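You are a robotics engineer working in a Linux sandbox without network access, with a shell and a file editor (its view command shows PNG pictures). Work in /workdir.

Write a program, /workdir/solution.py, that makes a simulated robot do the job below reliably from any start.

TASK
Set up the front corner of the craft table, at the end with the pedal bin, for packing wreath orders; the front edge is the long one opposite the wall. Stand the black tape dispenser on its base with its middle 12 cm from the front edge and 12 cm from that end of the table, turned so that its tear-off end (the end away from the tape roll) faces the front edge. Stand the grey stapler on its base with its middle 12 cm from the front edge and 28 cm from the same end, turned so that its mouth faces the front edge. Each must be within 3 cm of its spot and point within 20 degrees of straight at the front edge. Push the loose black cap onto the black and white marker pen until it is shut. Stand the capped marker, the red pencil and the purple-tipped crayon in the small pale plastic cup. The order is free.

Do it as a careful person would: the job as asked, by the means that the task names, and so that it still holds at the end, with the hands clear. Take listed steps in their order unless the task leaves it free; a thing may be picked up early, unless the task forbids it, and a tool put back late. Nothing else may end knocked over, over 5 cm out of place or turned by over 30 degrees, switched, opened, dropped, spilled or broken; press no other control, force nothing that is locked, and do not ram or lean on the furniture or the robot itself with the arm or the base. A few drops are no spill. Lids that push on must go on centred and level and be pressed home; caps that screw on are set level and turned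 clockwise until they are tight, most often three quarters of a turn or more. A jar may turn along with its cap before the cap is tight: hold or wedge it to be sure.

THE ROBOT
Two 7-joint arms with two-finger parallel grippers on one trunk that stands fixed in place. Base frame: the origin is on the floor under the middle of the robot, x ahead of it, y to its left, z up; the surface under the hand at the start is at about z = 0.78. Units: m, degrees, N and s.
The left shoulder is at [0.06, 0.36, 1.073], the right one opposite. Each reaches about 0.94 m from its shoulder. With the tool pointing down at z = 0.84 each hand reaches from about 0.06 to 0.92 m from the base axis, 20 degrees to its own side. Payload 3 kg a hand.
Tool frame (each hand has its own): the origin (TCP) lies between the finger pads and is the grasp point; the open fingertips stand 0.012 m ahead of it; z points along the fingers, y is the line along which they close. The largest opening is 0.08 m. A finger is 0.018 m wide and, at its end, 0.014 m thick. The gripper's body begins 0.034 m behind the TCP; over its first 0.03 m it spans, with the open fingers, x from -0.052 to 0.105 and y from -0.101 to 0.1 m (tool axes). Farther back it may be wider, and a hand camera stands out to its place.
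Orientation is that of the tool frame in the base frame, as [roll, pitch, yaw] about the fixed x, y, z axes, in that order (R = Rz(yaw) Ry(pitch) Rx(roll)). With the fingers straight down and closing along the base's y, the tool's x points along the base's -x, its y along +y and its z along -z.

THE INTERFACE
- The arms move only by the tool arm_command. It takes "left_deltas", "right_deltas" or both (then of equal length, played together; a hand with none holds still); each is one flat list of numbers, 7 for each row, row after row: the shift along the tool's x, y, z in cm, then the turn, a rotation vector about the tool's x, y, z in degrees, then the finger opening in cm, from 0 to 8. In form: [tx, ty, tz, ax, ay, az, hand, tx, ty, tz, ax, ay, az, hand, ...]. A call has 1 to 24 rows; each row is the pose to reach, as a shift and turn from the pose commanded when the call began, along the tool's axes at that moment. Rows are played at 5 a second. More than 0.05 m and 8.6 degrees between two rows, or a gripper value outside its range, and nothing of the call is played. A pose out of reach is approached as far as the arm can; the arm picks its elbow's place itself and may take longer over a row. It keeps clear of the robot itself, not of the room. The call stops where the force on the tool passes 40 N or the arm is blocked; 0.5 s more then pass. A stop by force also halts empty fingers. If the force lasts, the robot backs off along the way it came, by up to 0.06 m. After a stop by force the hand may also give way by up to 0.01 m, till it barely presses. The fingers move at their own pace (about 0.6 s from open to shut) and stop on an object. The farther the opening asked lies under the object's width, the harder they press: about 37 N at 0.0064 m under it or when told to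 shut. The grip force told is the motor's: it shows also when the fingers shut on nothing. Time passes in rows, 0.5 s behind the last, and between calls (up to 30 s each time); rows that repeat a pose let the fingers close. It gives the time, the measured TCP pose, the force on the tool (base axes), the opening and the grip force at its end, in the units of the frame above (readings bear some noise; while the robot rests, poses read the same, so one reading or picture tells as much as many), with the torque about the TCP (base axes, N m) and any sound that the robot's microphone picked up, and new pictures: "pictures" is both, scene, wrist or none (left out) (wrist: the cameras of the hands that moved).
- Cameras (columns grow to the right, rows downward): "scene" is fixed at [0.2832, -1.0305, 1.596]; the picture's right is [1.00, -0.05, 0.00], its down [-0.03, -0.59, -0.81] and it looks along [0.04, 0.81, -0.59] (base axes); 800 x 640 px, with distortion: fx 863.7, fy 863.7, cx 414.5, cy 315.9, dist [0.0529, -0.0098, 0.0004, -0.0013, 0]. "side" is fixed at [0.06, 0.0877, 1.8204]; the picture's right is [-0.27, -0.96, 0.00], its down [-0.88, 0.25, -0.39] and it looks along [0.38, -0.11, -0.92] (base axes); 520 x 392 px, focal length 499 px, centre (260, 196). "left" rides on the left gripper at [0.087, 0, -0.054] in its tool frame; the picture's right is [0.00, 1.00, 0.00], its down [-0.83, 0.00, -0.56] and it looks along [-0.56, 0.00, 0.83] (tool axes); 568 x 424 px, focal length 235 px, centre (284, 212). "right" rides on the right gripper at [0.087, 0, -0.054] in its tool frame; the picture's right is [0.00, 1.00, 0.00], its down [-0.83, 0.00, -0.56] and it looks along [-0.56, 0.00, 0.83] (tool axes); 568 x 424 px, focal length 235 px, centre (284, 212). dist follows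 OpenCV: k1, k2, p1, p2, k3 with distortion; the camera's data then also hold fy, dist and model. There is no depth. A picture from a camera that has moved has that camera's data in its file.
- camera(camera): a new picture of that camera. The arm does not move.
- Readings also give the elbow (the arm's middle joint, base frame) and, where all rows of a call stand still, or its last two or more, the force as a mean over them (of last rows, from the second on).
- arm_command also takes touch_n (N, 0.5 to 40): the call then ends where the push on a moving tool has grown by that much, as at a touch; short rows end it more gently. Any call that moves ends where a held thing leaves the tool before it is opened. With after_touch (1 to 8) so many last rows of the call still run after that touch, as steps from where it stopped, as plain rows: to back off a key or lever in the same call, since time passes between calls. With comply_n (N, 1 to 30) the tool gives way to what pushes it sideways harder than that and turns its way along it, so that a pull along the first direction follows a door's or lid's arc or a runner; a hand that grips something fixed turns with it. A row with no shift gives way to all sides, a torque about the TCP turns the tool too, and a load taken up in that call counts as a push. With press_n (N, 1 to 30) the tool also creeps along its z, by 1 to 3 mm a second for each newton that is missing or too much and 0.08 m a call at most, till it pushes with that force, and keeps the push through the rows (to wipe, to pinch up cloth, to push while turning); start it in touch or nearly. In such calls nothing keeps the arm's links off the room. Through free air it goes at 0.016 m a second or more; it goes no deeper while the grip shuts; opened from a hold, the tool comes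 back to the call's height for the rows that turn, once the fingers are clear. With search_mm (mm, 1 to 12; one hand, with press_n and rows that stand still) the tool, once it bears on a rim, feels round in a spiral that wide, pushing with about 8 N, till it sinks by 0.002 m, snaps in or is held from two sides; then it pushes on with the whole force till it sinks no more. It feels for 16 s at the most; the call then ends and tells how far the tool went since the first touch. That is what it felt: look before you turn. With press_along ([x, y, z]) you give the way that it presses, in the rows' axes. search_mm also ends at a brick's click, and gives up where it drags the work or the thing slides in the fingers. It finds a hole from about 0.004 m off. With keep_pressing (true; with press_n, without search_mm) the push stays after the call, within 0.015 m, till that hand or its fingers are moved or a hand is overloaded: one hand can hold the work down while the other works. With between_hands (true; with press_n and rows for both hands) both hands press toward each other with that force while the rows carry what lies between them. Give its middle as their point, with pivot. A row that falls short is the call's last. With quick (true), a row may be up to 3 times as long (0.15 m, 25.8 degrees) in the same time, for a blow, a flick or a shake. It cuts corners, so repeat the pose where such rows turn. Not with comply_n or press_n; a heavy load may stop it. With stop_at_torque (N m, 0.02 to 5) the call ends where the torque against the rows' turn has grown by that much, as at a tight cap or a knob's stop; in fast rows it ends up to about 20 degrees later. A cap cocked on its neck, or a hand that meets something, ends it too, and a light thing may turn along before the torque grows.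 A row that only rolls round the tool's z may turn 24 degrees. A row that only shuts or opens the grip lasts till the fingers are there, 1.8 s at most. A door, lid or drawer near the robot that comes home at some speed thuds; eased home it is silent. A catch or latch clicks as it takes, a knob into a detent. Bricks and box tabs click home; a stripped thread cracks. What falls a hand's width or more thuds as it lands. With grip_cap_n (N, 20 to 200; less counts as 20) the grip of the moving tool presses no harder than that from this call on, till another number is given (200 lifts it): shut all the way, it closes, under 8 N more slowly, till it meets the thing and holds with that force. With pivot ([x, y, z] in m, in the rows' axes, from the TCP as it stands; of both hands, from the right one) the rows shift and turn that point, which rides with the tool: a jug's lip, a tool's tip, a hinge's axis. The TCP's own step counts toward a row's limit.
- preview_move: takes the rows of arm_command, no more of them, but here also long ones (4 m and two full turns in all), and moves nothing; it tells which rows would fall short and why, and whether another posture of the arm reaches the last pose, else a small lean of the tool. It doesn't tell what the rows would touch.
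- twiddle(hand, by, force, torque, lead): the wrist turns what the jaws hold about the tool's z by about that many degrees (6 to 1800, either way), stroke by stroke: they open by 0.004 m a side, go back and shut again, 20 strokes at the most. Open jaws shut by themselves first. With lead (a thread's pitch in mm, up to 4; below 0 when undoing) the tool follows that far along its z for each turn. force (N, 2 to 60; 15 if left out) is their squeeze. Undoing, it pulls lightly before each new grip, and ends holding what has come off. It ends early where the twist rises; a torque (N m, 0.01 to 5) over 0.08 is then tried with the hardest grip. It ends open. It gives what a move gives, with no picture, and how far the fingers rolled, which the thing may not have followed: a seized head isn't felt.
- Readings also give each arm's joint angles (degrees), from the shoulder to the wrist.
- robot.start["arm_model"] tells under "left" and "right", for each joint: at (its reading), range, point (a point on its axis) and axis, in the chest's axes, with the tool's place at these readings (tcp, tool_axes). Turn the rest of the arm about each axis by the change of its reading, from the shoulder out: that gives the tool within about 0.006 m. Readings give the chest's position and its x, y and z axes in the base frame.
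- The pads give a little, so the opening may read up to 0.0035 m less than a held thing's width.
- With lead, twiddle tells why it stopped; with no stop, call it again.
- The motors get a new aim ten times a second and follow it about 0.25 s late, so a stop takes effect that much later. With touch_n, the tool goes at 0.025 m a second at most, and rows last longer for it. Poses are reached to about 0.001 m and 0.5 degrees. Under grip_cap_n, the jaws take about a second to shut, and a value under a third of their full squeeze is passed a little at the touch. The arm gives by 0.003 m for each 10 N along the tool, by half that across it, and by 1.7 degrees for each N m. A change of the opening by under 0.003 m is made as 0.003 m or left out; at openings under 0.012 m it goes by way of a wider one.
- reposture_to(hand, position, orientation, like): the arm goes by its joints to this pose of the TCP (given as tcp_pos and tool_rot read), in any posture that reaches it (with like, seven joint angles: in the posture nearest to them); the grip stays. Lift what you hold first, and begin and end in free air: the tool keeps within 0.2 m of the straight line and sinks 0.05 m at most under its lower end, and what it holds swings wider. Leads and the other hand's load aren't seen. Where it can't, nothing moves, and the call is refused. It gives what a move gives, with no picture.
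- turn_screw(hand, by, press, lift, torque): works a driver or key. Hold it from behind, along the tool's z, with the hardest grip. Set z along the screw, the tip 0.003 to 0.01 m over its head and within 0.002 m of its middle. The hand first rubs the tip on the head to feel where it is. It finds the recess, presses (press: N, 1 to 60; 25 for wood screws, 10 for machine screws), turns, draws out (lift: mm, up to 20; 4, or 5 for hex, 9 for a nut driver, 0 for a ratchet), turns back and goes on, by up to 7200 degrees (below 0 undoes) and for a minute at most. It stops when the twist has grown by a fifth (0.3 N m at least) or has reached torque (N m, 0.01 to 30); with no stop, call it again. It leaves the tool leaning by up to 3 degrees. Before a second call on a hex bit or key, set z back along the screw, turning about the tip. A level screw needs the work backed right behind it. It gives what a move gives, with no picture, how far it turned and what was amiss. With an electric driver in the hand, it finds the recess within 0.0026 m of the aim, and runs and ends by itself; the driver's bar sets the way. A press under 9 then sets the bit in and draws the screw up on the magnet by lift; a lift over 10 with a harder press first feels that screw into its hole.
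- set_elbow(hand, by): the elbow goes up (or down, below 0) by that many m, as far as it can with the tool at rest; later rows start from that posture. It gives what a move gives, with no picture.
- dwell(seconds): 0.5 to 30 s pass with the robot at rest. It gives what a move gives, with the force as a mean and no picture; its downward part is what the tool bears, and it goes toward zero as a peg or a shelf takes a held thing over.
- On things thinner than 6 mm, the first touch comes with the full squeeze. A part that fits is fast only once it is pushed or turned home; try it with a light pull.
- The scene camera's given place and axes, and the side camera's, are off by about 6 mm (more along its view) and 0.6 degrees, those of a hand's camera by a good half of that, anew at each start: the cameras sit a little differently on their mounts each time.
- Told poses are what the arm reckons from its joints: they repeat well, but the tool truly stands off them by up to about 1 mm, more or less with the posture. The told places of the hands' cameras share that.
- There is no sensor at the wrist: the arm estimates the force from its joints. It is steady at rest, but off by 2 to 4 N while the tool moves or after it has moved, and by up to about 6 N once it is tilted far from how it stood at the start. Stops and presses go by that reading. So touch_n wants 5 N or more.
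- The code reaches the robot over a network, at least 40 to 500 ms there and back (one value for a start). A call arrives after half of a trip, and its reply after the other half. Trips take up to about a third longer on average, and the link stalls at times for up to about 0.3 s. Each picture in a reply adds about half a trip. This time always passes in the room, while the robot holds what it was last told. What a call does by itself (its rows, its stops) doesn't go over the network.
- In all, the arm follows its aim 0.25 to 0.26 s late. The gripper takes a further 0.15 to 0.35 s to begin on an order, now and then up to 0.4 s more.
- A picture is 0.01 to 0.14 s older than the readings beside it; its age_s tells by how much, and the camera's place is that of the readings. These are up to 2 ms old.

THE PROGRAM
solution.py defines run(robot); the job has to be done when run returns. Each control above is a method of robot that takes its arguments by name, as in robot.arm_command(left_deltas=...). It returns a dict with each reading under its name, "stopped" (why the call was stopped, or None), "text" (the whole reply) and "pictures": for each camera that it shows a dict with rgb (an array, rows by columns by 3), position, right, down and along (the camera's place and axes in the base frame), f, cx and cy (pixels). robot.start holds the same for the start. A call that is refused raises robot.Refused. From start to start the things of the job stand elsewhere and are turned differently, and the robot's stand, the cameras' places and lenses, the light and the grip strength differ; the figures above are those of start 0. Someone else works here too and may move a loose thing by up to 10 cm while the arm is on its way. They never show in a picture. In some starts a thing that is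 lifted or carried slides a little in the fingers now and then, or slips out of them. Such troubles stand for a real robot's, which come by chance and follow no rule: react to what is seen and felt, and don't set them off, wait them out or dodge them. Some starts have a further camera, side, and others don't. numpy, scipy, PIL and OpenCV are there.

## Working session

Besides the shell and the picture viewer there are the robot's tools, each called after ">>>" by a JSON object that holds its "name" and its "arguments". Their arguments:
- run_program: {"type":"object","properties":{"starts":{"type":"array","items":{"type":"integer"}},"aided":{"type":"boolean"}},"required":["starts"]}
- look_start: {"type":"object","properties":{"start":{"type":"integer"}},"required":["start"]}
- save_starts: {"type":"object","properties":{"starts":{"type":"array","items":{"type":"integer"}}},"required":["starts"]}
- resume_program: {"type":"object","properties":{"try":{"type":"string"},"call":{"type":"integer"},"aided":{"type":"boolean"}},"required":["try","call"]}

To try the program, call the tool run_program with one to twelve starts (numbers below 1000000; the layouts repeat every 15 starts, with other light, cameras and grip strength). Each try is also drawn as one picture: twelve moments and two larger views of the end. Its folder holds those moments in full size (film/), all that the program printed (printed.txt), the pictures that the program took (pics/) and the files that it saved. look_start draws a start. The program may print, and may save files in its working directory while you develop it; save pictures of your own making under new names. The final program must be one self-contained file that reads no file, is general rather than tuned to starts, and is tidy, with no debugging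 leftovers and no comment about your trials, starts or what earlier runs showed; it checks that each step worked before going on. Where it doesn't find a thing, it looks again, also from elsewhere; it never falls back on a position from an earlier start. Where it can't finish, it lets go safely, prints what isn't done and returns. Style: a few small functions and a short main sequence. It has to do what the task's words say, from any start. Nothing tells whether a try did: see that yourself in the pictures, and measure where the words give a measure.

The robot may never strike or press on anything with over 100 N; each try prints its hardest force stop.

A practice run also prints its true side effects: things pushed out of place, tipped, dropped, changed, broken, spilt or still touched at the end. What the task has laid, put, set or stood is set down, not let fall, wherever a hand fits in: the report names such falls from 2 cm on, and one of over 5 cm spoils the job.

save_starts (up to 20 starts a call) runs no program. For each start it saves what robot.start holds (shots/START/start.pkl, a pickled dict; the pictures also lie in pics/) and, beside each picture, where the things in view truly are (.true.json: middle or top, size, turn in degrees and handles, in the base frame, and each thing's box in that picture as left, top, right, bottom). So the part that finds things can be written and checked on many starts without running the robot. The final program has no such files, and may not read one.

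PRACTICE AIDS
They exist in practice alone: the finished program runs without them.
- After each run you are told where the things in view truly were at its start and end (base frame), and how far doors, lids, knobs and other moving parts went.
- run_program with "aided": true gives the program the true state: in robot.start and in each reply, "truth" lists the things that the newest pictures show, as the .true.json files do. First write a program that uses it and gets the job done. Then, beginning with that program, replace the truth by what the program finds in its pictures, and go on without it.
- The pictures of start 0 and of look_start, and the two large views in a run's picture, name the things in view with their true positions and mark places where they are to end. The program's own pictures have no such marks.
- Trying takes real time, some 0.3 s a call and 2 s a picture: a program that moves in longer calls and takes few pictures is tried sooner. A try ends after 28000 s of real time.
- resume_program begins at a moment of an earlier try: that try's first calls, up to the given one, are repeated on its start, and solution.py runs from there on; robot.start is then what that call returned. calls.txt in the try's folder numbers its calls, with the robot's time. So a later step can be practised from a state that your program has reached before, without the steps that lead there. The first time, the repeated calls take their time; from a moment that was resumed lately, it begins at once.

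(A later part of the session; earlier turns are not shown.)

View /workdir/v/all_scene.png

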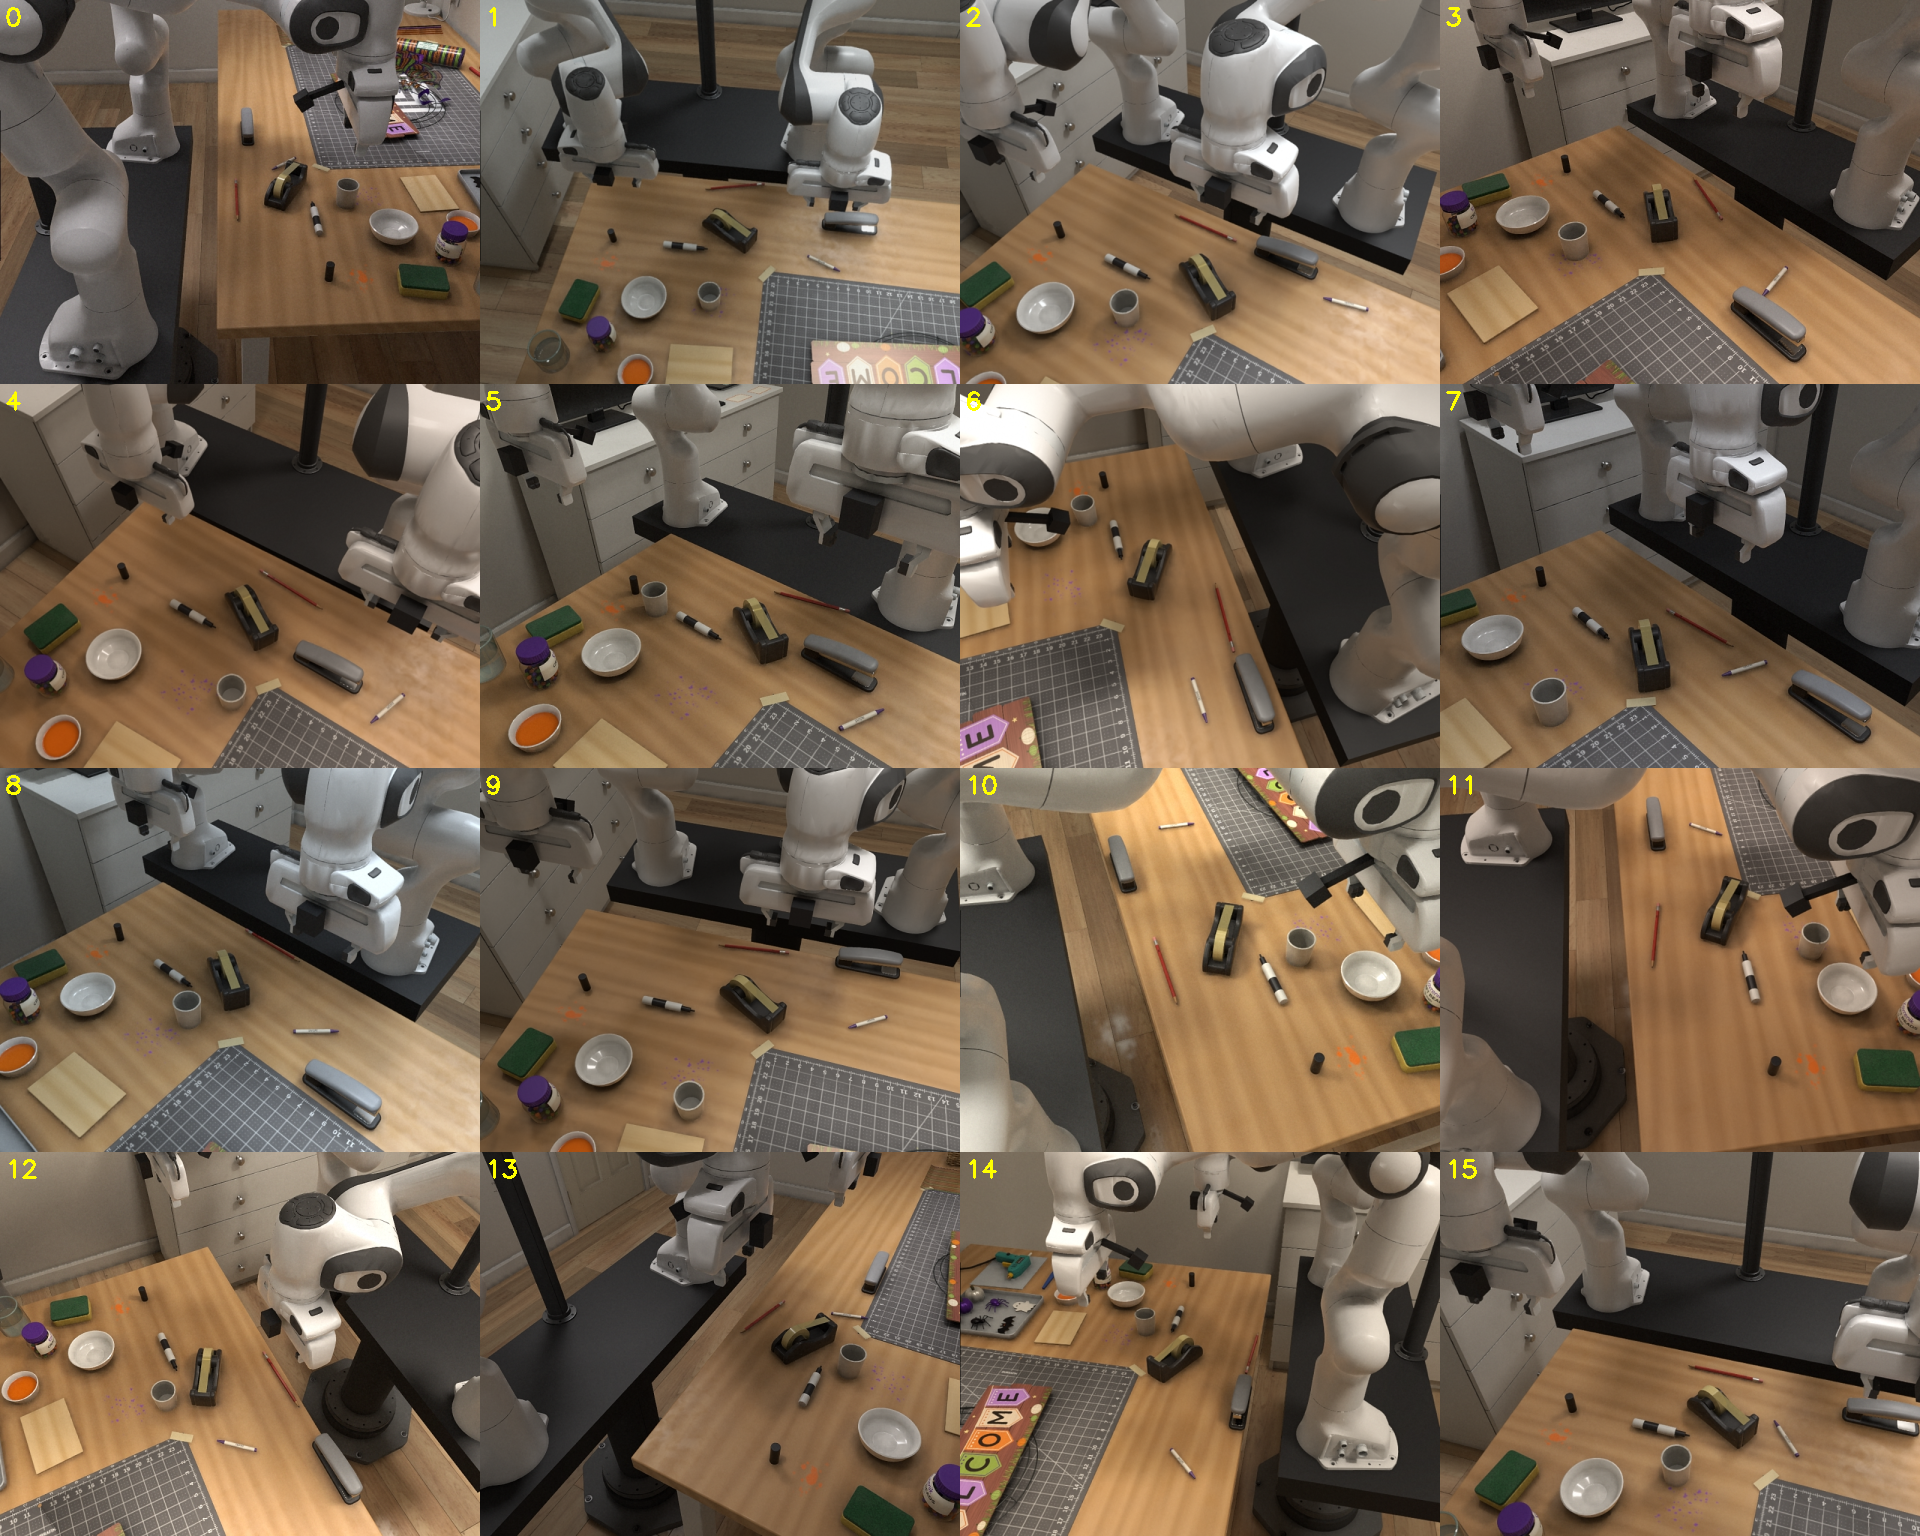

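View /workdir/v/all_right.png

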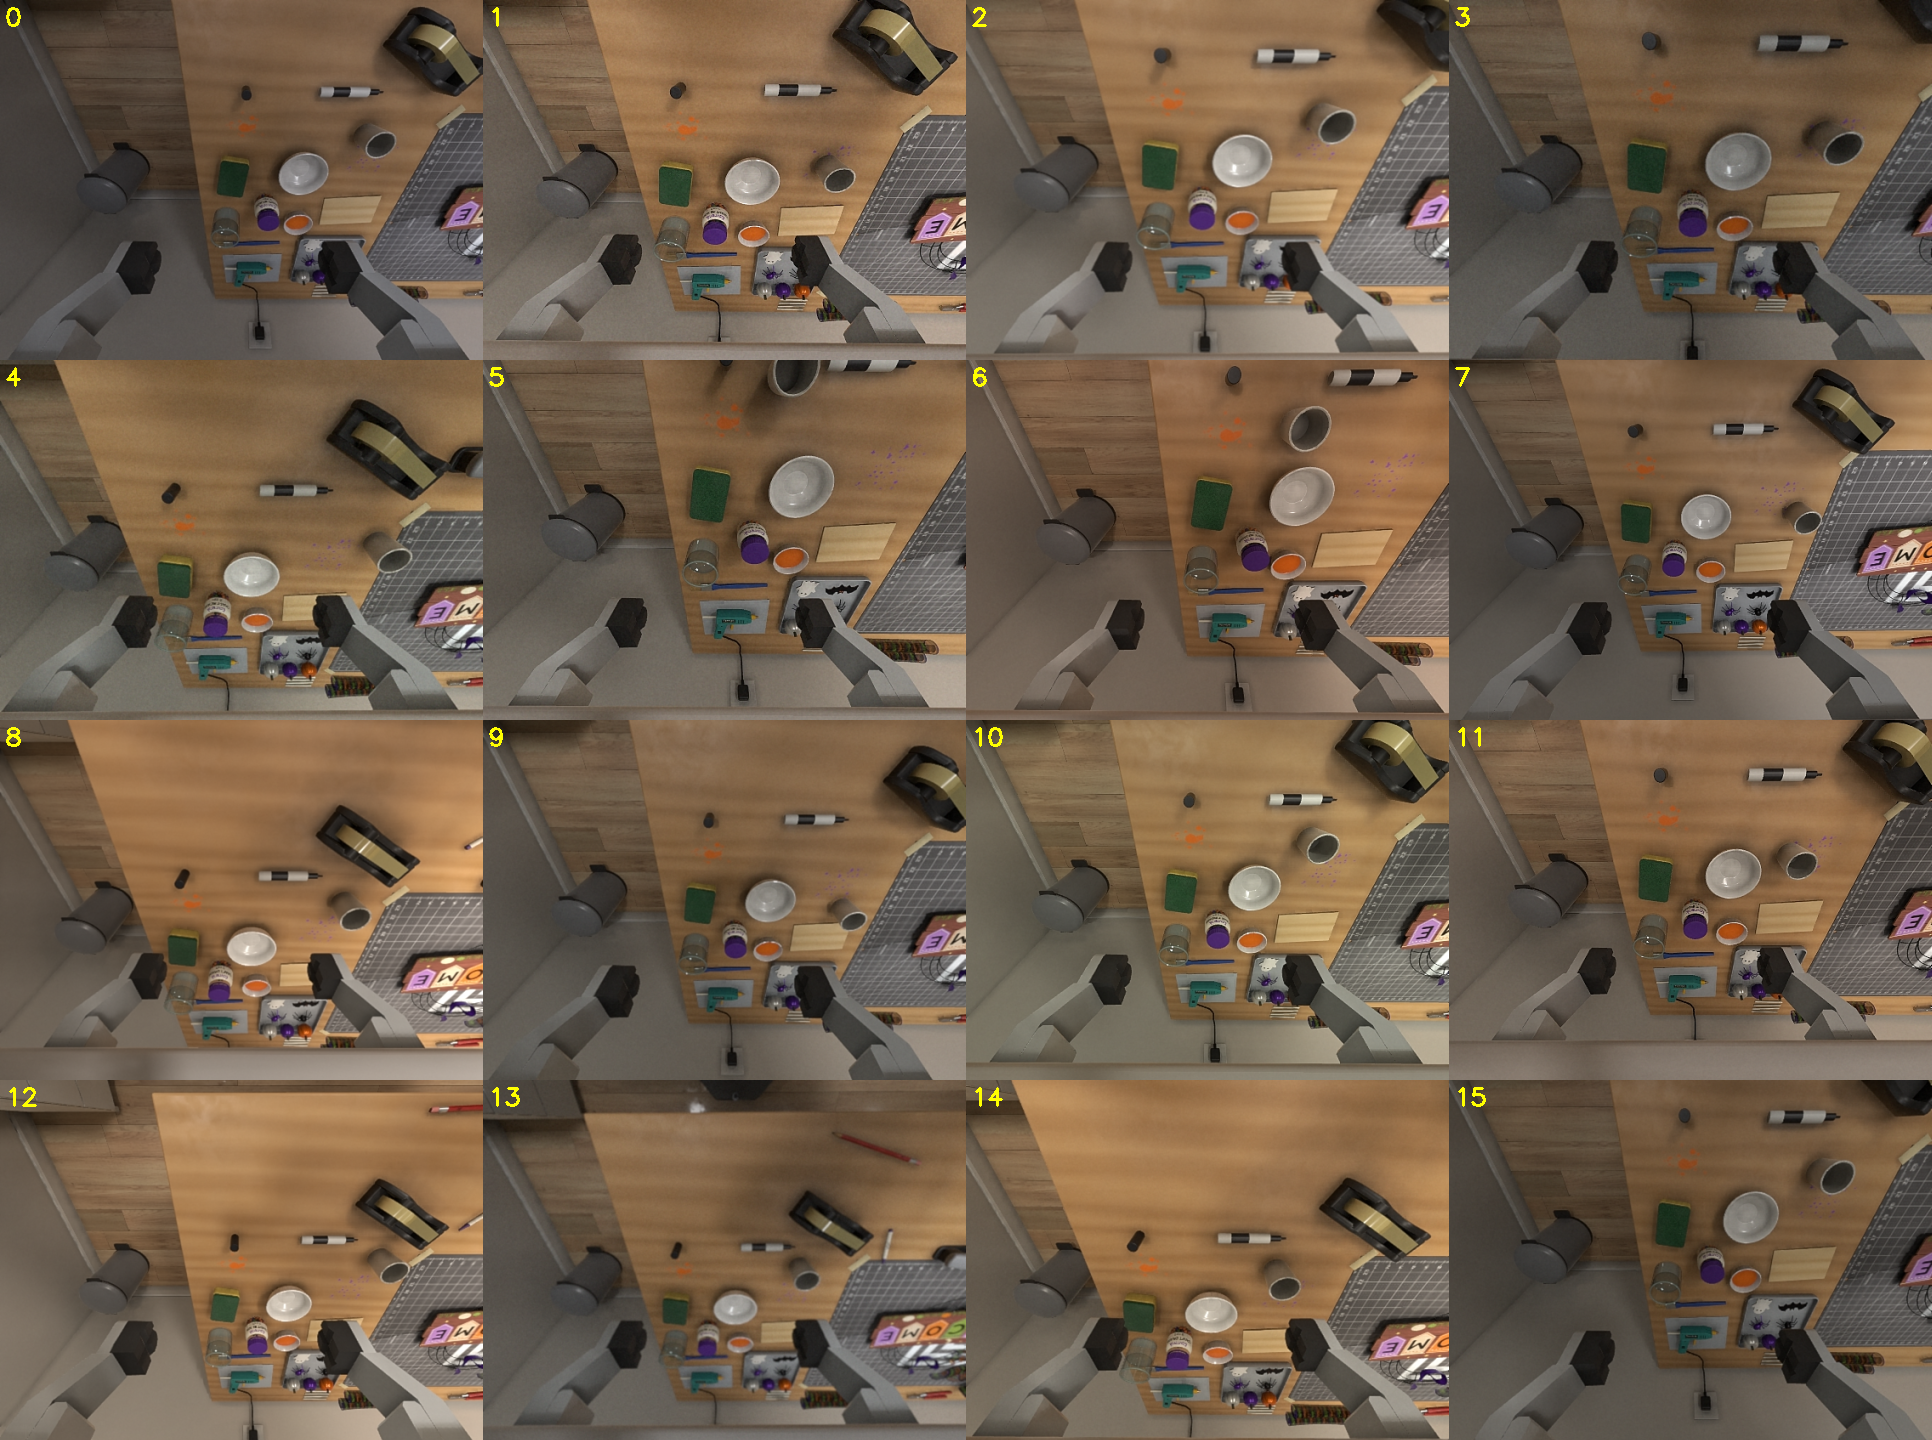

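```bash
cd /workdir; cat > t3.py <<'E'
import pickle, json, numpy as np, cv2, sys
def crops(name,cams,starts,size=300,pad=12):
    out=[]
    for s in starts:
      st=pickle.load(open(f'shots/{s}/start.pkl','rb'))
      for cam in cams:
        for t in json.load(open(f'shots/{s}/pics/000_{cam}.true.json'))['things']:
            if t['name']==name:
                l,tp,r,b=t['box']; im=st['pictures'][cam]['rgb'][:,:,::-1]
                h=max(r-l,b-tp)/2+pad; c=((l+r)/2,(tp+b)/2)
                k=size/(2*h)
                M=np.array([[k,0,size/2-k*c[0]],[0,k,size/2-k*c[1]]])
                o=cv2.warpAffine(im,M,(size,size),flags=cv2.INTER_CUBIC)
                o=(255*(o/255.)**0.7).astype(np.uint8)
                cv2.putText(o,f'{s}',(3,14),0,0.5,(0,255,255),1)
                out.append(o)
    return out
if __name__=='__main__':
    rows=[]
    for n in ['tape dispenser','stapler','marker pen','marker pen cap','glue stick cup','crayon']:
        c=crops(n,['scene'],[2,3,5,7,9,10],260,10 if n!='stapler' else 25)
        c+= [np.zeros((260,260,3),np.uint8)]*(6-len(c))
        rows.append(np.hstack(c))
    cv2.imwrite('v/crops.png',np.vstack(rows))
E
python3 t3.py; cat shots/1/pics/000_left.true.json
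```

```text
{"time_s": 0.0, "things": [{"name": "marker pen", "centre": [0.491, 0.04, 0.789], "size": [0.018, 0.018, 0.12], "yaw": 0.0, "tilt": 90, "foot_top_z": [0.779, 0.799], "box": [0, 83, 82, 98]}, {"name": "glue stick cup", "centre": [0.638, 0.129, 0.81], "size": [0.056, 0.055, 0.06], "yaw": 17.0, "tilt": 0, "foot_top_z": [0.78, 0.84], "box": [101, 169, 154, 212]}, {"name": "pencil", "centre": [0.27, 0.147, 0.784], "size": [0.172, 0.008, 0.008], "yaw": -77.0, "tilt": 0, "foot_top_z": [0.78, 0.788]}, {"name": "crayon", "centre": [0.493, 0.408, 0.784], "size": [0.092, 0.008, 0.008], "yaw": 68.0, "tilt": 0, "foot_top_z": [0.78, 0.788], "box": [266, 75, 326, 106]}, {"name": "tape dispenser", "centre": [0.43, 0.15, 0.816], "size": [0.15, 0.058, 0.072], "yaw": -120.0, "tilt": 0, "foot_top_z": [0.78, 0.852], "box": [9, 0, 162, 95]}, {"name": "craft table right corner", "top": [0.38, -0.06, 0.78], "size": [0.36, 0.22], "yaw": -90.0}, {"name": "stapler", "centre": [0.369, 0.475, 0.796], "size": [0.15, 0.038, 0.032], "yaw": -90.0, "tilt": 0, "foot_top_z": [0.78, 0.812]}, {"name": "marker pen cap", "centre": [0.49, -0.16, 0.802], "size": [0.018, 0.018, 0.045], "yaw": -90.0, "tilt": 0, "foot_top_z": [0.78, 0.825]}, {"name": "small bowl", "centre": [0.66, -0.03, 0.801], "size": [0.11, 0.107, 0.041], "yaw": -90.0, "tilt": 0, "foot_top_z": [0.78, 0.821], "box": [0, 172, 80, 228]}, {"name": "bead jar lid", "centre": [0.765, -0.105, 0.859], "size": [0.051, 0.051, 0.015], "yaw": -90.0, "tilt": 0, "foot_top_z": [0.851, 0.866], "box": [0, 250, 33, 276]}, {"name": "stapler arm", "centre": [0.369, 0.474, 0.821], "handles": [[0.369, 0.515, 0.836]], "moves": "turns", "axis": [-1.0, 0.0, 0.0], "pivot": [0.369, 0.416, 0.804], "now": -0.0, "shut_open": [0.0, 9.0]}, {"name": "sponge", "centre":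 [0.68, -0.19, 0.796], "corners": [[0.729, -0.168, 0.783], [0.641, -0.153, 0.783], [0.631, -0.212, 0.797], [0.719, -0.227, 0.809]], "top_z": 0.812, "box": [0, 210, 7, 226]}, {"name": "bead jar", "centre": [0.765, -0.105, 0.821], "size": [0.06, 0.06, 0.083], "yaw": -90.0, "tilt": 0, "foot_top_z": [0.78, 0.863], "box": [4, 225, 63, 267]}, {"name": "brush water jar", "centre": [0.82, -0.21, 0.822], "size": [0.072, 0.072, 0.085], "yaw": -90.0, "tilt": 0, "foot_top_z": [0.78, 0.865], "box": [0, 243, 31, 291]}, {"name": "paint dish", "centre": [0.835, -0.01, 0.793], "size": [0.08, 0.078, 0.026], "yaw": -90.0, "tilt": 0, "foot_top_z": [0.78, 0.806], "box": [81, 249, 124, 280]}]}
```

View /workdir/v/crops.png

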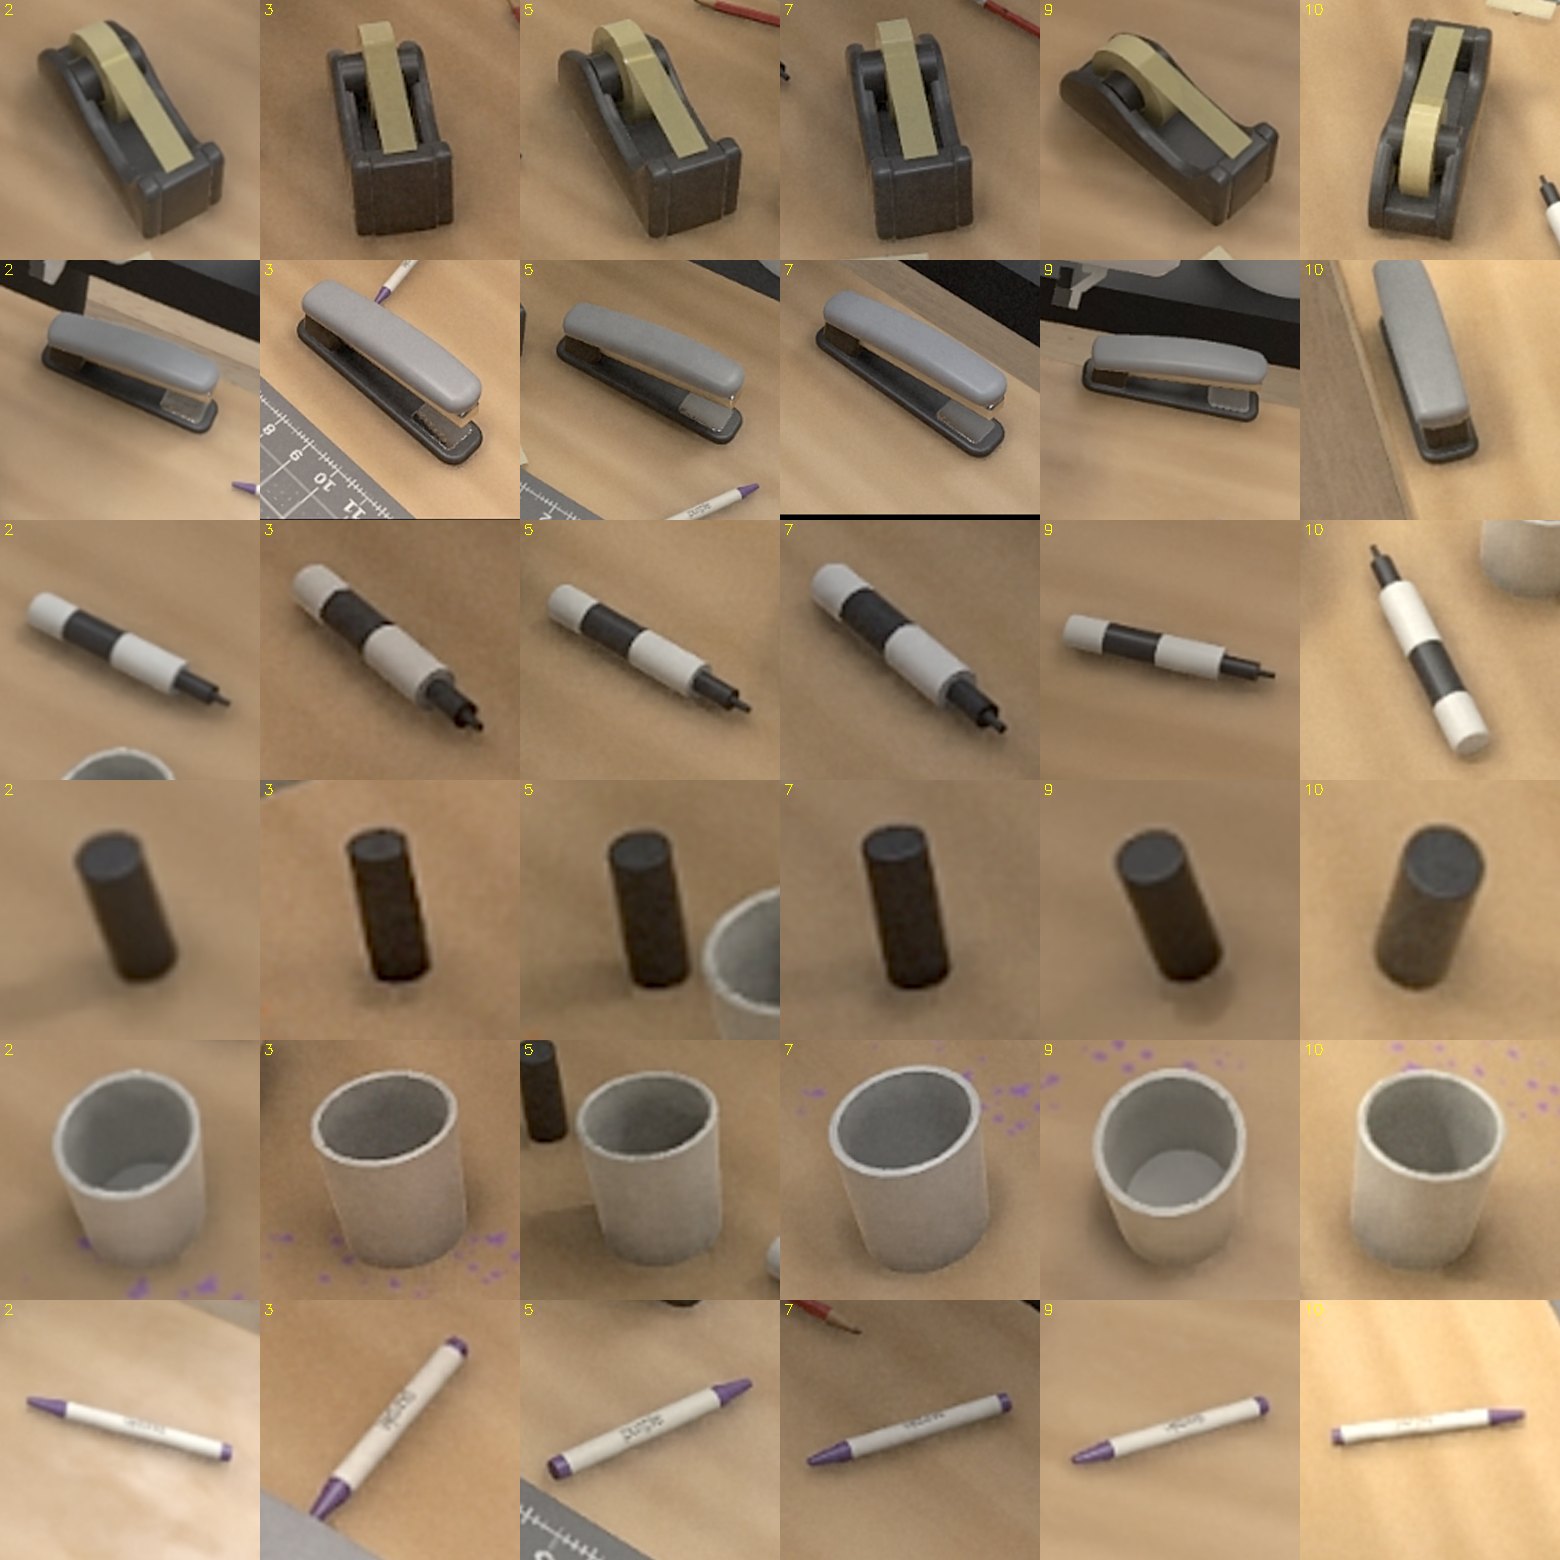

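```bash
cd /workdir
cat > lib0.py <<'E'
import numpy as np, cv2, pickle, time
from scipy.spatial.transform import Rotation as Rot
class Bot:
    def __init__(s, robot):
        s.r=robot; s.st=robot.start; s.open={h:min(0.08,robot.start[h+'_grip_width']) for h in('left','right')}
    def pose(s,h):
        return np.array(s.st[h+'_tcp_pos']), Rot.from_euler('xyz',s.st[h+'_tool_rot'],degrees=True).as_matrix()
    def rows(s,h,poses,w):
        p0,R0=s.pose(h); out=[]
        for p,R in poses:
            out+= list(100*R0.T@(p-p0))+list(Rot.from_matrix(R0.T@R).as_rotvec(degrees=True))+[100*w]
        return [float(v) for v in out]
    def move(s,h,p,R=None,w=None,step=0.04,**kw):
        p0,R0=s.pose(h); p=np.array(p,float)
        if R is None: R=R0
        if w is not None: s.open[h]=w
        rv=Rot.from_matrix(R0.T@R).as_rotvec()
        n=int(max(1,np.ceil(np.linalg.norm(p-p0)/step),np.ceil(np.degrees(np.linalg.norm(rv))/7.5)))
        ps=[(p0+(p-p0)*k/n,R0@Rot.from_rotvec(rv*k/n).as_matrix()) for k in range(1,n+1)]
        for i in range(0,n,24):
            s.st=s.r.arm_command(**{h+'_deltas':s.rows(h,ps[i:i+24],s.open[h])},**kw)
            if s.st['stopped']: print('STOP',s.st['stopped']); break
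        e=np.linalg.norm(s.pose(h)[0]-p)
        if e>0.003: print('off',h,round(e,4),p)
        return s.st
    def grip(s,h,w,**kw):
        s.open[h]=w
        s.st=s.r.arm_command(**{h+'_deltas':[0,0,0,0,0,0,100*w]},**kw); return s.st
def tool(yaw,pitch=0):
    # yaw: azimuth of tool x ; pitch>0 : fingers lean toward tool +x
    return Rot.from_euler('z',yaw,degrees=True).as_matrix()@np.diag([1.,-1,-1])@Rot.from_euler('y',pitch,degrees=True).as_matrix()
E
cat lib0.py > solution.py; cat >> solution.py <<'E'
def run(robot):
    b=Bot(robot)
    print(robot.start.keys())
    t=time.time()
    r=robot.preview_move(left_deltas=[0,0,10,0,0,0,8, -20,0,10,0,0,0,8, -60,0,10,0,0,0,8]); print(r, time.time()-t)
    r=robot.preview_move(left_deltas=[0,0,0,0,0,90,8, 0,0,0,0,0,170,8, 0,0,0,0,0,260,8]); print(r['text'])
    r=robot.preview_move(left_deltas=[0,0,0,0,0,-90,8, 0,0,0,0,0,-170,8, 0,0,0,0,0,-260,8]); print(r['text'])
    r=robot.preview_move(left_deltas=[0,-45,0,0,0,0,8]); print(r['text'])
    r=robot.preview_move(left_deltas=[0,0,5,0,0,0,8]); print(r)
    r=b.move('right',[0.35,-0.25,0.83],tool(180),w=0.02); print(r['text'])
    r=b.move('right',[0.35,-0.25,0.80]); 
    r=b.move('right',[0.35,-0.25,0.78],touch_n=6,step=0.002); print(r['text']); print([k for k in r])
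    r=b.move('right',[0.35,-0.25,0.85]); print(r['text'])
    b.move('right',[0.45,-0.12,1.0],tool(180),w=0.08)
    # look at the right hand from the left camera
    b.move('left',[0.45,0.14,1.02],tool(90,-50))
    r=robot.camera(camera='left'); print(r['text'], r.keys())
    pickle.dump((b.st,r),open('a.pkl','wb'))
    b.move('right',[0.45,-0.12,1.0],tool(90),w=0.018)
    r=robot.camera(camera='left'); pickle.dump((b.st,r),open('b.pkl','wb'))
    r=robot.camera(camera='right'); pickle.dump((b.st,r),open('c.pkl','wb'))
    r=robot.camera(camera='scene')
    print(b.st['text'])
E
```

```text
(no output)
```

>>> {"name": "run_program", "arguments": {"starts": [0], "aided": true}}

```text
start 0: the program ran to its end; ended at 20 s after 16 calls; force stops 0; side effects: none; picture: runs/002_start0/film.png
truly, at the start (base frame, m): marker pen middle [0.491, -0.06, 0.789], turned 0.0 degrees; glue stick cup middle [0.578, 0.0, 0.81], turned 92.0 degrees; pencil middle [0.3, 0.03, 0.784], turned -90.0 degrees; crayon middle [0.438, 0.185, 0.784], turned -142.0 degrees; tape dispenser middle [0.43, 0.05, 0.816], turned -120.0 degrees; craft table right corner top [0.38, -0.16, 0.78], turned -90.0 degrees; stapler middle [0.342, 0.365, 0.796], turned -90.0 degrees; marker pen cap middle [0.49, -0.26, 0.802], turned -90.0 degrees; stapler arm middle [0.342, 0.364, 0.821], turned to -0.0 degrees (shut 0.0, open 9.0); bead jar lid middle [0.765, -0.205, 0.859], turned -90.0 degrees; sponge middle [0.68, -0.29, 0.796]; small bowl middle [0.66, -0.13, 0.801], turned -90.0 degrees; bead jar middle [0.765, -0.205, 0.821], turned -90.0 degrees
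truly, at the end (base frame, m): marker pen middle [0.491, -0.06, 0.789], turned 0.0 degrees; glue stick cup middle [0.578, 0.0, 0.81], turned 92.0 degrees; pencil middle [0.3, 0.03, 0.784], turned -90.0 degrees; crayon middle [0.438, 0.185, 0.784], turned -142.0 degrees; tape dispenser middle [0.43, 0.05, 0.816], turned -120.0 degrees; craft table right corner top [0.38, -0.16, 0.78], turned -90.0 degrees; stapler middle [0.342, 0.365, 0.796], turned -90.0 degrees; marker pen cap middle [0.49, -0.26, 0.802], turned -90.0 degrees; small bowl middle [0.66, -0.13, 0.801], turned -90.0 degrees; stapler arm middle [0.342, 0.364, 0.821], turned to -0.0 degrees (shut 0.0, open 9.0); sponge middle [0.68, -0.29, 0.796]; bead jar lid middle [0.765, -0.205, 0.859], turned -90.0 degrees; bead jar middle [0.765, -0.205, 0.821], turned -90.0 degrees; plywood plaque middle [0.8, 0.03, 0.783], turned -86.0 degrees; paint dish middle [0.835, -0.11, 0.793], turned -90.0 degrees
truly, parts that move: stapler arm turns from 0 (shut) to 9 (open) degrees: -0 at the start, -0 to -0 on the way, -0 at the end
ht_joint angles: [10.6, 6.5, 7.0, 169.8, -10.9, 4.0, 28.4]
right_elbow: [0.1739, -0.329, 1.3781]
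right joints allow a turn about the tool's z of: [150.0, -280.0]
chest position: [-0.0001, 0.0002, 1.0731]
chest axes: [[1.0, 0.0, 0.0001], [0.0, 1.0, 0.0], [-0.0001, 0.0, 1.0]]
stopped in row 6 (right hand): the force on the tool changed by as much as was asked; the commanded pose now lies on the row's line, as far along as the tool got
['stopped', 'text', 'clock', 'left_tcp_pos', 'left_tool_rot', 'left_force', 'left_wrist_torque', 'left_grip_width', 'left_finger_force', 'left_joint angles', 'left_elbow', 'right_tcp_pos', 'right_tool_rot', 'right_force', 'right_wrist_torque', 'right_grip_width', 'right_finger_force', 'right_joint angles', 'right_elbow', "right joints allow a turn about the tool's z of", 'chest position', 'chest axes', 'stopped in row 6 (right hand)', 'truth', 'pictures']
clock: 8.4
left_tcp_pos: [0.5536, 0.225, 1.116]
left_tool_rot: [-180.0, 0.0, 179.9]
left_force: [-0.7, 0.2, 0.0]
left_wrist_torque: [0.11, 0.03, -0.05]
left_grip_width: 0.0801
left_finger_force: 0.0
left_joint angles: [8.5, -8.0, 6.5, 121.0, 1.0, 67.0, 14.5]
left_elbow: [0.0949, 0.345, 1.397]
right_tcp_pos: [0.3502, -0.2502, 0.8499]
right_tool_rot: [179.7, 0.1, 179.9]
right_force: [0.0, -1.0, -2.2]
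right_wrist_torque: [0.18, -0.16, -0.17]
right_grip_width: 0.02
right_finger_force: 0.0
right_joint angles: [7.7, -10.0, 15.9, 172.2, 9.9, 17.5, 14.1]
right_elbow: [0.0799, -0.334, 1.3981]
right joints allow a turn about the tool's z of: [140.0, -240.0]
chest position: [0.0002, 0.0002, 1.0731]
chest axes: [[1.0, 0.0, -0.0001], [0.0, 1.0, 0.0], [0.0001, 0.0, 1.0]]
taken dict_keys(['stopped', 'text', 'taken', 'truth', 'pictures'])
clock: 18.2
left_tcp_pos: [0.4497, 0.1394, 1.0204]
left_tool_rot: [179.9, 50.0, 90.0]
left_force: [-2.6, -0.1, 1.0]
left_wrist_torque: [0.23, -0.01, -0.05]
left_grip_width: 0.0801
left_finger_force: 0.1
left_joint angles: [39.0, -16.7, -21.8, 150.6, 62.8, 47.4, -118.6]
left_elbow: [0.0658, 0.395, 1.398]
right_tcp_pos: [0.4502, -0.1198, 1.0002]
right_tool_rot: [-179.9, 0.0, 89.9]
right_force: [0.3, 0.0, 1.0]
right_wrist_torque: [0.06, -0.02, -0.03]
right_grip_width: 0.0178
right_finger_force: 0.0
right_joint angles: [1.0, -11.4, 30.3, 141.0, 7.7, 49.2, 116.0]
right_elbow: [0.067, -0.3181, 1.3973]
right joints allow a turn about the tool's z of: [0.0, -330.0]
chest position: [0.0, 0.0002, 1.0731]
chest axes: [[1.0, 0.0, 0.0], [0.0, 1.0, 0.0], [0.0, 0.0, 1.0]]
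```

```bash
cd /workdir; ls -R runs/002_start0; head -c 5500 runs/002_start0/printed.txt; cat runs/002_start0/calls.txt | cut -c1-200
```

```text
runs/002_start0:
a.pkl
b.pkl
c.pkl
calls.txt
film
film.png
pics
printed.txt
solution.py

runs/002_start0/film:
00_0s.png
01_0s.png
02_5s.png
03_5s.png
04_11s.png
05_11s.png
06_18s.png
07_18s.png
08_19s.png
09_19s.png
10_20s.png
11_20s.png

runs/002_start0/pics:
000_left.json
000_left.png
000_right.json
000_right.png
000_scene.json
000_scene.png
000_side.json
000_side.png
014_left.json
014_left.png
017_left.json
017_left.png
018_right.json
018_right.png
019_scene.json
019_scene.png
dict_keys(['stopped', 'text', 'clock', 'left_tcp_pos', 'left_tool_rot', 'left_force', 'left_wrist_torque', 'left_grip_width', 'left_finger_force', 'left_joint angles', 'left_elbow', 'right_tcp_pos', 'right_tool_rot', 'right_force', 'right_wrist_torque', 'right_grip_width', 'right_finger_force', 'right_joint angles', 'right_elbow', 'chest position', 'chest axes', 'truth', 'pictures', 'arm_model'])
{'stopped': None, 'text': 'left hand would fall short: row 3 (row 3: the arm is stretched; short by 0.313 m and 0.0 degrees; no clear posture reaches the last pose from here)', 'left hand would fall short': 'row 3 (row 3: the arm is stretched; short by 0.313 m and 0.0 degrees; no clear posture reaches the last pose from here)', 'truth': [{'name': 'marker pen', 'centre': [0.491, -0.06, 0.789], 'size': [0.018, 0.018, 0.12], 'yaw': 0.0, 'tilt': 90, 'foot_top_z': [0.779, 0.799]}, {'name': 'glue stick cup', 'centre': [0.578, 0.0, 0.81], 'size': [0.056, 0.055, 0.06], 'yaw': 92.0, 'tilt': 0, 'foot_top_z': [0.78, 0.84]}, {'name': 'pencil', 'centre': [0.3, 0.03, 0.784], 'size': [0.172, 0.008, 0.008], 'yaw': -90.0, 'tilt': 0, 'foot_top_z': [0.78, 0.788]}, {'name': 'crayon',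 'centre': [0.438, 0.185, 0.784], 'size': [0.092, 0.008, 0.008], 'yaw': -142.0, 'tilt': 0, 'foot_top_z': [0.78, 0.788]}, {'name': 'tape dispenser', 'centre': [0.43, 0.05, 0.816], 'size': [0.15, 0.058, 0.072], 'yaw': -120.0, 'tilt': 0, 'foot_top_z': [0.78, 0.852]}, {'name': 'craft table right corner', 'top': [0.38, -0.16, 0.78], 'size': [0.36, 0.22], 'yaw': -90.0}, {'name': 'stapler', 'centre': [0.342, 0.365, 0.796], 'size': [0.15, 0.038, 0.032], 'yaw': -90.0, 'tilt': 0, 'foot_top_z': [0.78, 0.812]}, {'name': 'marker pen cap', 'centre': [0.49, -0.26, 0.802], 'size': [0.018, 0.018, 0.045], 'yaw': -90.0, 'tilt': 0, 'foot_top_z': [0.78, 0.825]}, {'name': 'stapler arm', 'centre': [0.342, 0.364, 0.821], 'handles': [[0.342, 0.405, 0.836]], 'moves': 'turns', 'axis': [-1.0, 0.0, 0.0], 'pivot': [0.342, 0.306, 0.804], 'now': -0.0, 'shut_open': [0.0, 9.0]}, {'name': 'bead jar lid', 'centre': [0.765, -0.205, 0.859], 'size': [0.051, 0.051, 0.015], 'yaw': -90.0, 'tilt': 0, 'foot_top_z': [0.851, 0.866]}, {'name': 'sponge', 'centre': [0.68, -0.29, 0.796], 'corners': [[0.729, -0.268, 0.783], [0.641, -0.253, 0.783], [0.631, -0.312, 0.797], [0.719, -0.327, 0.809]], 'top_z': 0.812}, {'name': 'small bowl', 'centre': [0.66, -0.13, 0.801], 'size': [0.11, 0.107, 0.041], 'yaw': -90.0, 'tilt': 0, 'foot_top_z': [0.78, 0.821]}, {'name': 'bead jar', 'centre': [0.765, -0.205, 0.821], 'size': [0.06, 0.06, 0.083], 'yaw': -90.0, 'tilt': 0, 'foot_top_z': [0.78, 0.863]}], 'pictures': {}} 1.0984435081481934
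every row is in reach
left hand would fall short: row 2, 3 (row 2: joint 2, 7 at its end (1 is at the shoulder); short by 0.0 m and 15.0 degrees; another posture of the arm reaches the last pose)
left hand would fall short: row 1 (row 1: the arm would meet the other arm; short by 0.08 m and 0.0 degrees; no clear posture reaches the last pose from here; it does with the tool turned by [-30.0, 0.0, 0.0] degrees about the base axes)
{'stopped': None, 'text': 'every row is in reach', 'every row is in reach': '', 'truth': [{'name': 'marker pen', 'centre': [0.491, -0.06, 0.789], 'size': [0.018, 0.018, 0.12], 'yaw': 0.0, 'tilt': 90, 'foot_top_z': [0.779, 0.799]}, {'name': 'glue stick cup', 'centre': [0.578, 0.0, 0.81], 'size': [0.056, 0.055, 0.06], 'yaw': 92.0, 'tilt': 0, 'foot_top_z': [0.78, 0.84]}, {'name': 'pencil', 'centre': [0.3, 0.03, 0.784], 'size': [0.172, 0.008, 0.008], 'yaw': -90.0, 'tilt': 0, 'foot_top_z': [0.78, 0.788]}, {'name': 'crayon', 'centre': [0.438, 0.185, 0.784], 'size': [0.092, 0.008, 0.008], 'yaw': -142.0, 'tilt': 0, 'foot_top_z': [0.78, 0.788]}, {'name': 'tape dispenser', 'centre': [0.43, 0.05, 0.816], 'size': [0.15, 0.058, 0.072], 'yaw': -120.0, 'tilt': 0, 'foot_top_z': [0.78, 0.852]}, {'name': 'craft table right corner', 'top': [0.38, -0.16, 0.78], 'size': [0.36, 0.22], 'yaw': -90.0}, {'name': 'stapler', 'centre': [0.342, 0.365, 0.796], 'size': [0.15, 0.038, 0.032], 'yaw': -90.0, 'tilt': 0, 'foot_top_z': [0.78, 0.812]}, {'name': 'marker pen cap', 'centre': [0.49, -0.26, 0.802], 'size': [0.018, 0.018, 0.045], 'yaw': -90.0, 'tilt': 0, 'foot_top_z': [0.78, 0.825]}, {'name': 'stapler arm', 'centre': [0.342, 0.364, 0.821], 'handles': [[0.342, 0.405, 0.836]], 'moves': 'turns', 'axis': [-1.0, 0.0, 0.0], 'pivot': [0.342, 0.306, 0.804], 'now': -0.0, 'shut_open':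 [0.0, 9.0]}, {'name': 'bead jar lid', 'centre': [0.765, -0.205, 0.859], 'size': [0.051, 0.051, 0.015], 'yaw': -90.0, 'tilt': 0, 'foot_top_z': [0.851, 0.866]}, {'name': 'sponge', 'centre': [0.68, -0.29, 0.796], 'corners': [[0.729, -0.268, 0.783], [0.641, -0.253, 0.783], [0.631, -0.312, 0.797], [0.719, -0.327, 0.809]], 'top_z': 0.812}, {'name': 'small bowl', 'centre': [0.66, -0.13, 0.801], 'size': [0.11, 0.107, 0.041], 'yaw': -90.0, 'tilt': 0, 'foot_top_z': [0.78, 0.821]}, {'name': 'bead jar', 'centre': [0.765, -0.205, 0.821], 'size': [0.06, 0.06, 0.083], 'yaw': -90.0, 'tilt': 0, 'foot_top_z': [0.78, 0.863]}], 'pictures': {}}
clock: 4.1
left_tcp_pos: [0.5532, 0.225, 1.1166]
left_tool_rot: [-180.0, 0.1, 179.9]
left_force: [0.3, 0.5, 0.0]
left_wrist_torque: [0.07, 0.11, -0.05]
left_grip_width: 0.0801
left_finger_force: 0.0
left_joint angles: [8.5, -8.1, 6.5, 121.0, 1.0, 67.0, 14.5]
left_elbow: [0.0949, 0.345, 1.397]
right_tcp_pos: [0.3491, -0.2499, 0.8301]
right_tool_rot: [-179.9, -0.2, 179.9]
right_force: [1.6, -0.1 0.2 s preview_move
2 0.5 s preview_move
3 0.8 s preview_move
4 1.1 s preview_move
5 1.5 s preview_move
6 4.1 s arm_command
7 5.1 s arm_command
8 7.2 s arm_command
9 8.4 s arm_command
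10 10.5 s arm_command
11 14.3 s arm_command
12 14.6 s camera
13 18.2 s arm_command
14 18.5 s camera
15 18.9 s camera
16 19.4 s camera
```

```bash
cd /workdir; grep -E "right_tcp_pos|right_force" runs/002_start0/printed.txt | cut -c1-100 | tail -8; python3 -c "
import cv2,numpy as np
d='runs/002_start0/pics/'
ims=[cv2.imread(d+n) for n in ['014_left.png','017_left.png','018_right.png']]
ims=[(255*(i/255.)**0.7).astype(np.uint8) for i in ims]
s=cv2.resize(cv2.imread(d+'019_scene.png'),(568,424))
cv2.imwrite('v/a.png',cv2.resize(np.vstack([np.hstack(ims[:2]),np.hstack([ims[2],s])]),None,fx=1.3,fy=1.3,interpolation=cv2.INTER_CUBIC))
"
```

```text
right_force: [1.6, -0.7, 0.9]
right_tcp_pos: [0.3502, -0.2497, 0.7925]
right_force: [2.0, -1.1, 0.2]
['stopped', 'text', 'clock', 'left_tcp_pos', 'left_tool_rot', 'left_force', 'left_wrist_torque', 'le
right_tcp_pos: [0.3502, -0.2502, 0.8499]
right_force: [0.0, -1.0, -2.2]
right_tcp_pos: [0.4502, -0.1198, 1.0002]
right_force: [0.3, 0.0, 1.0]
```

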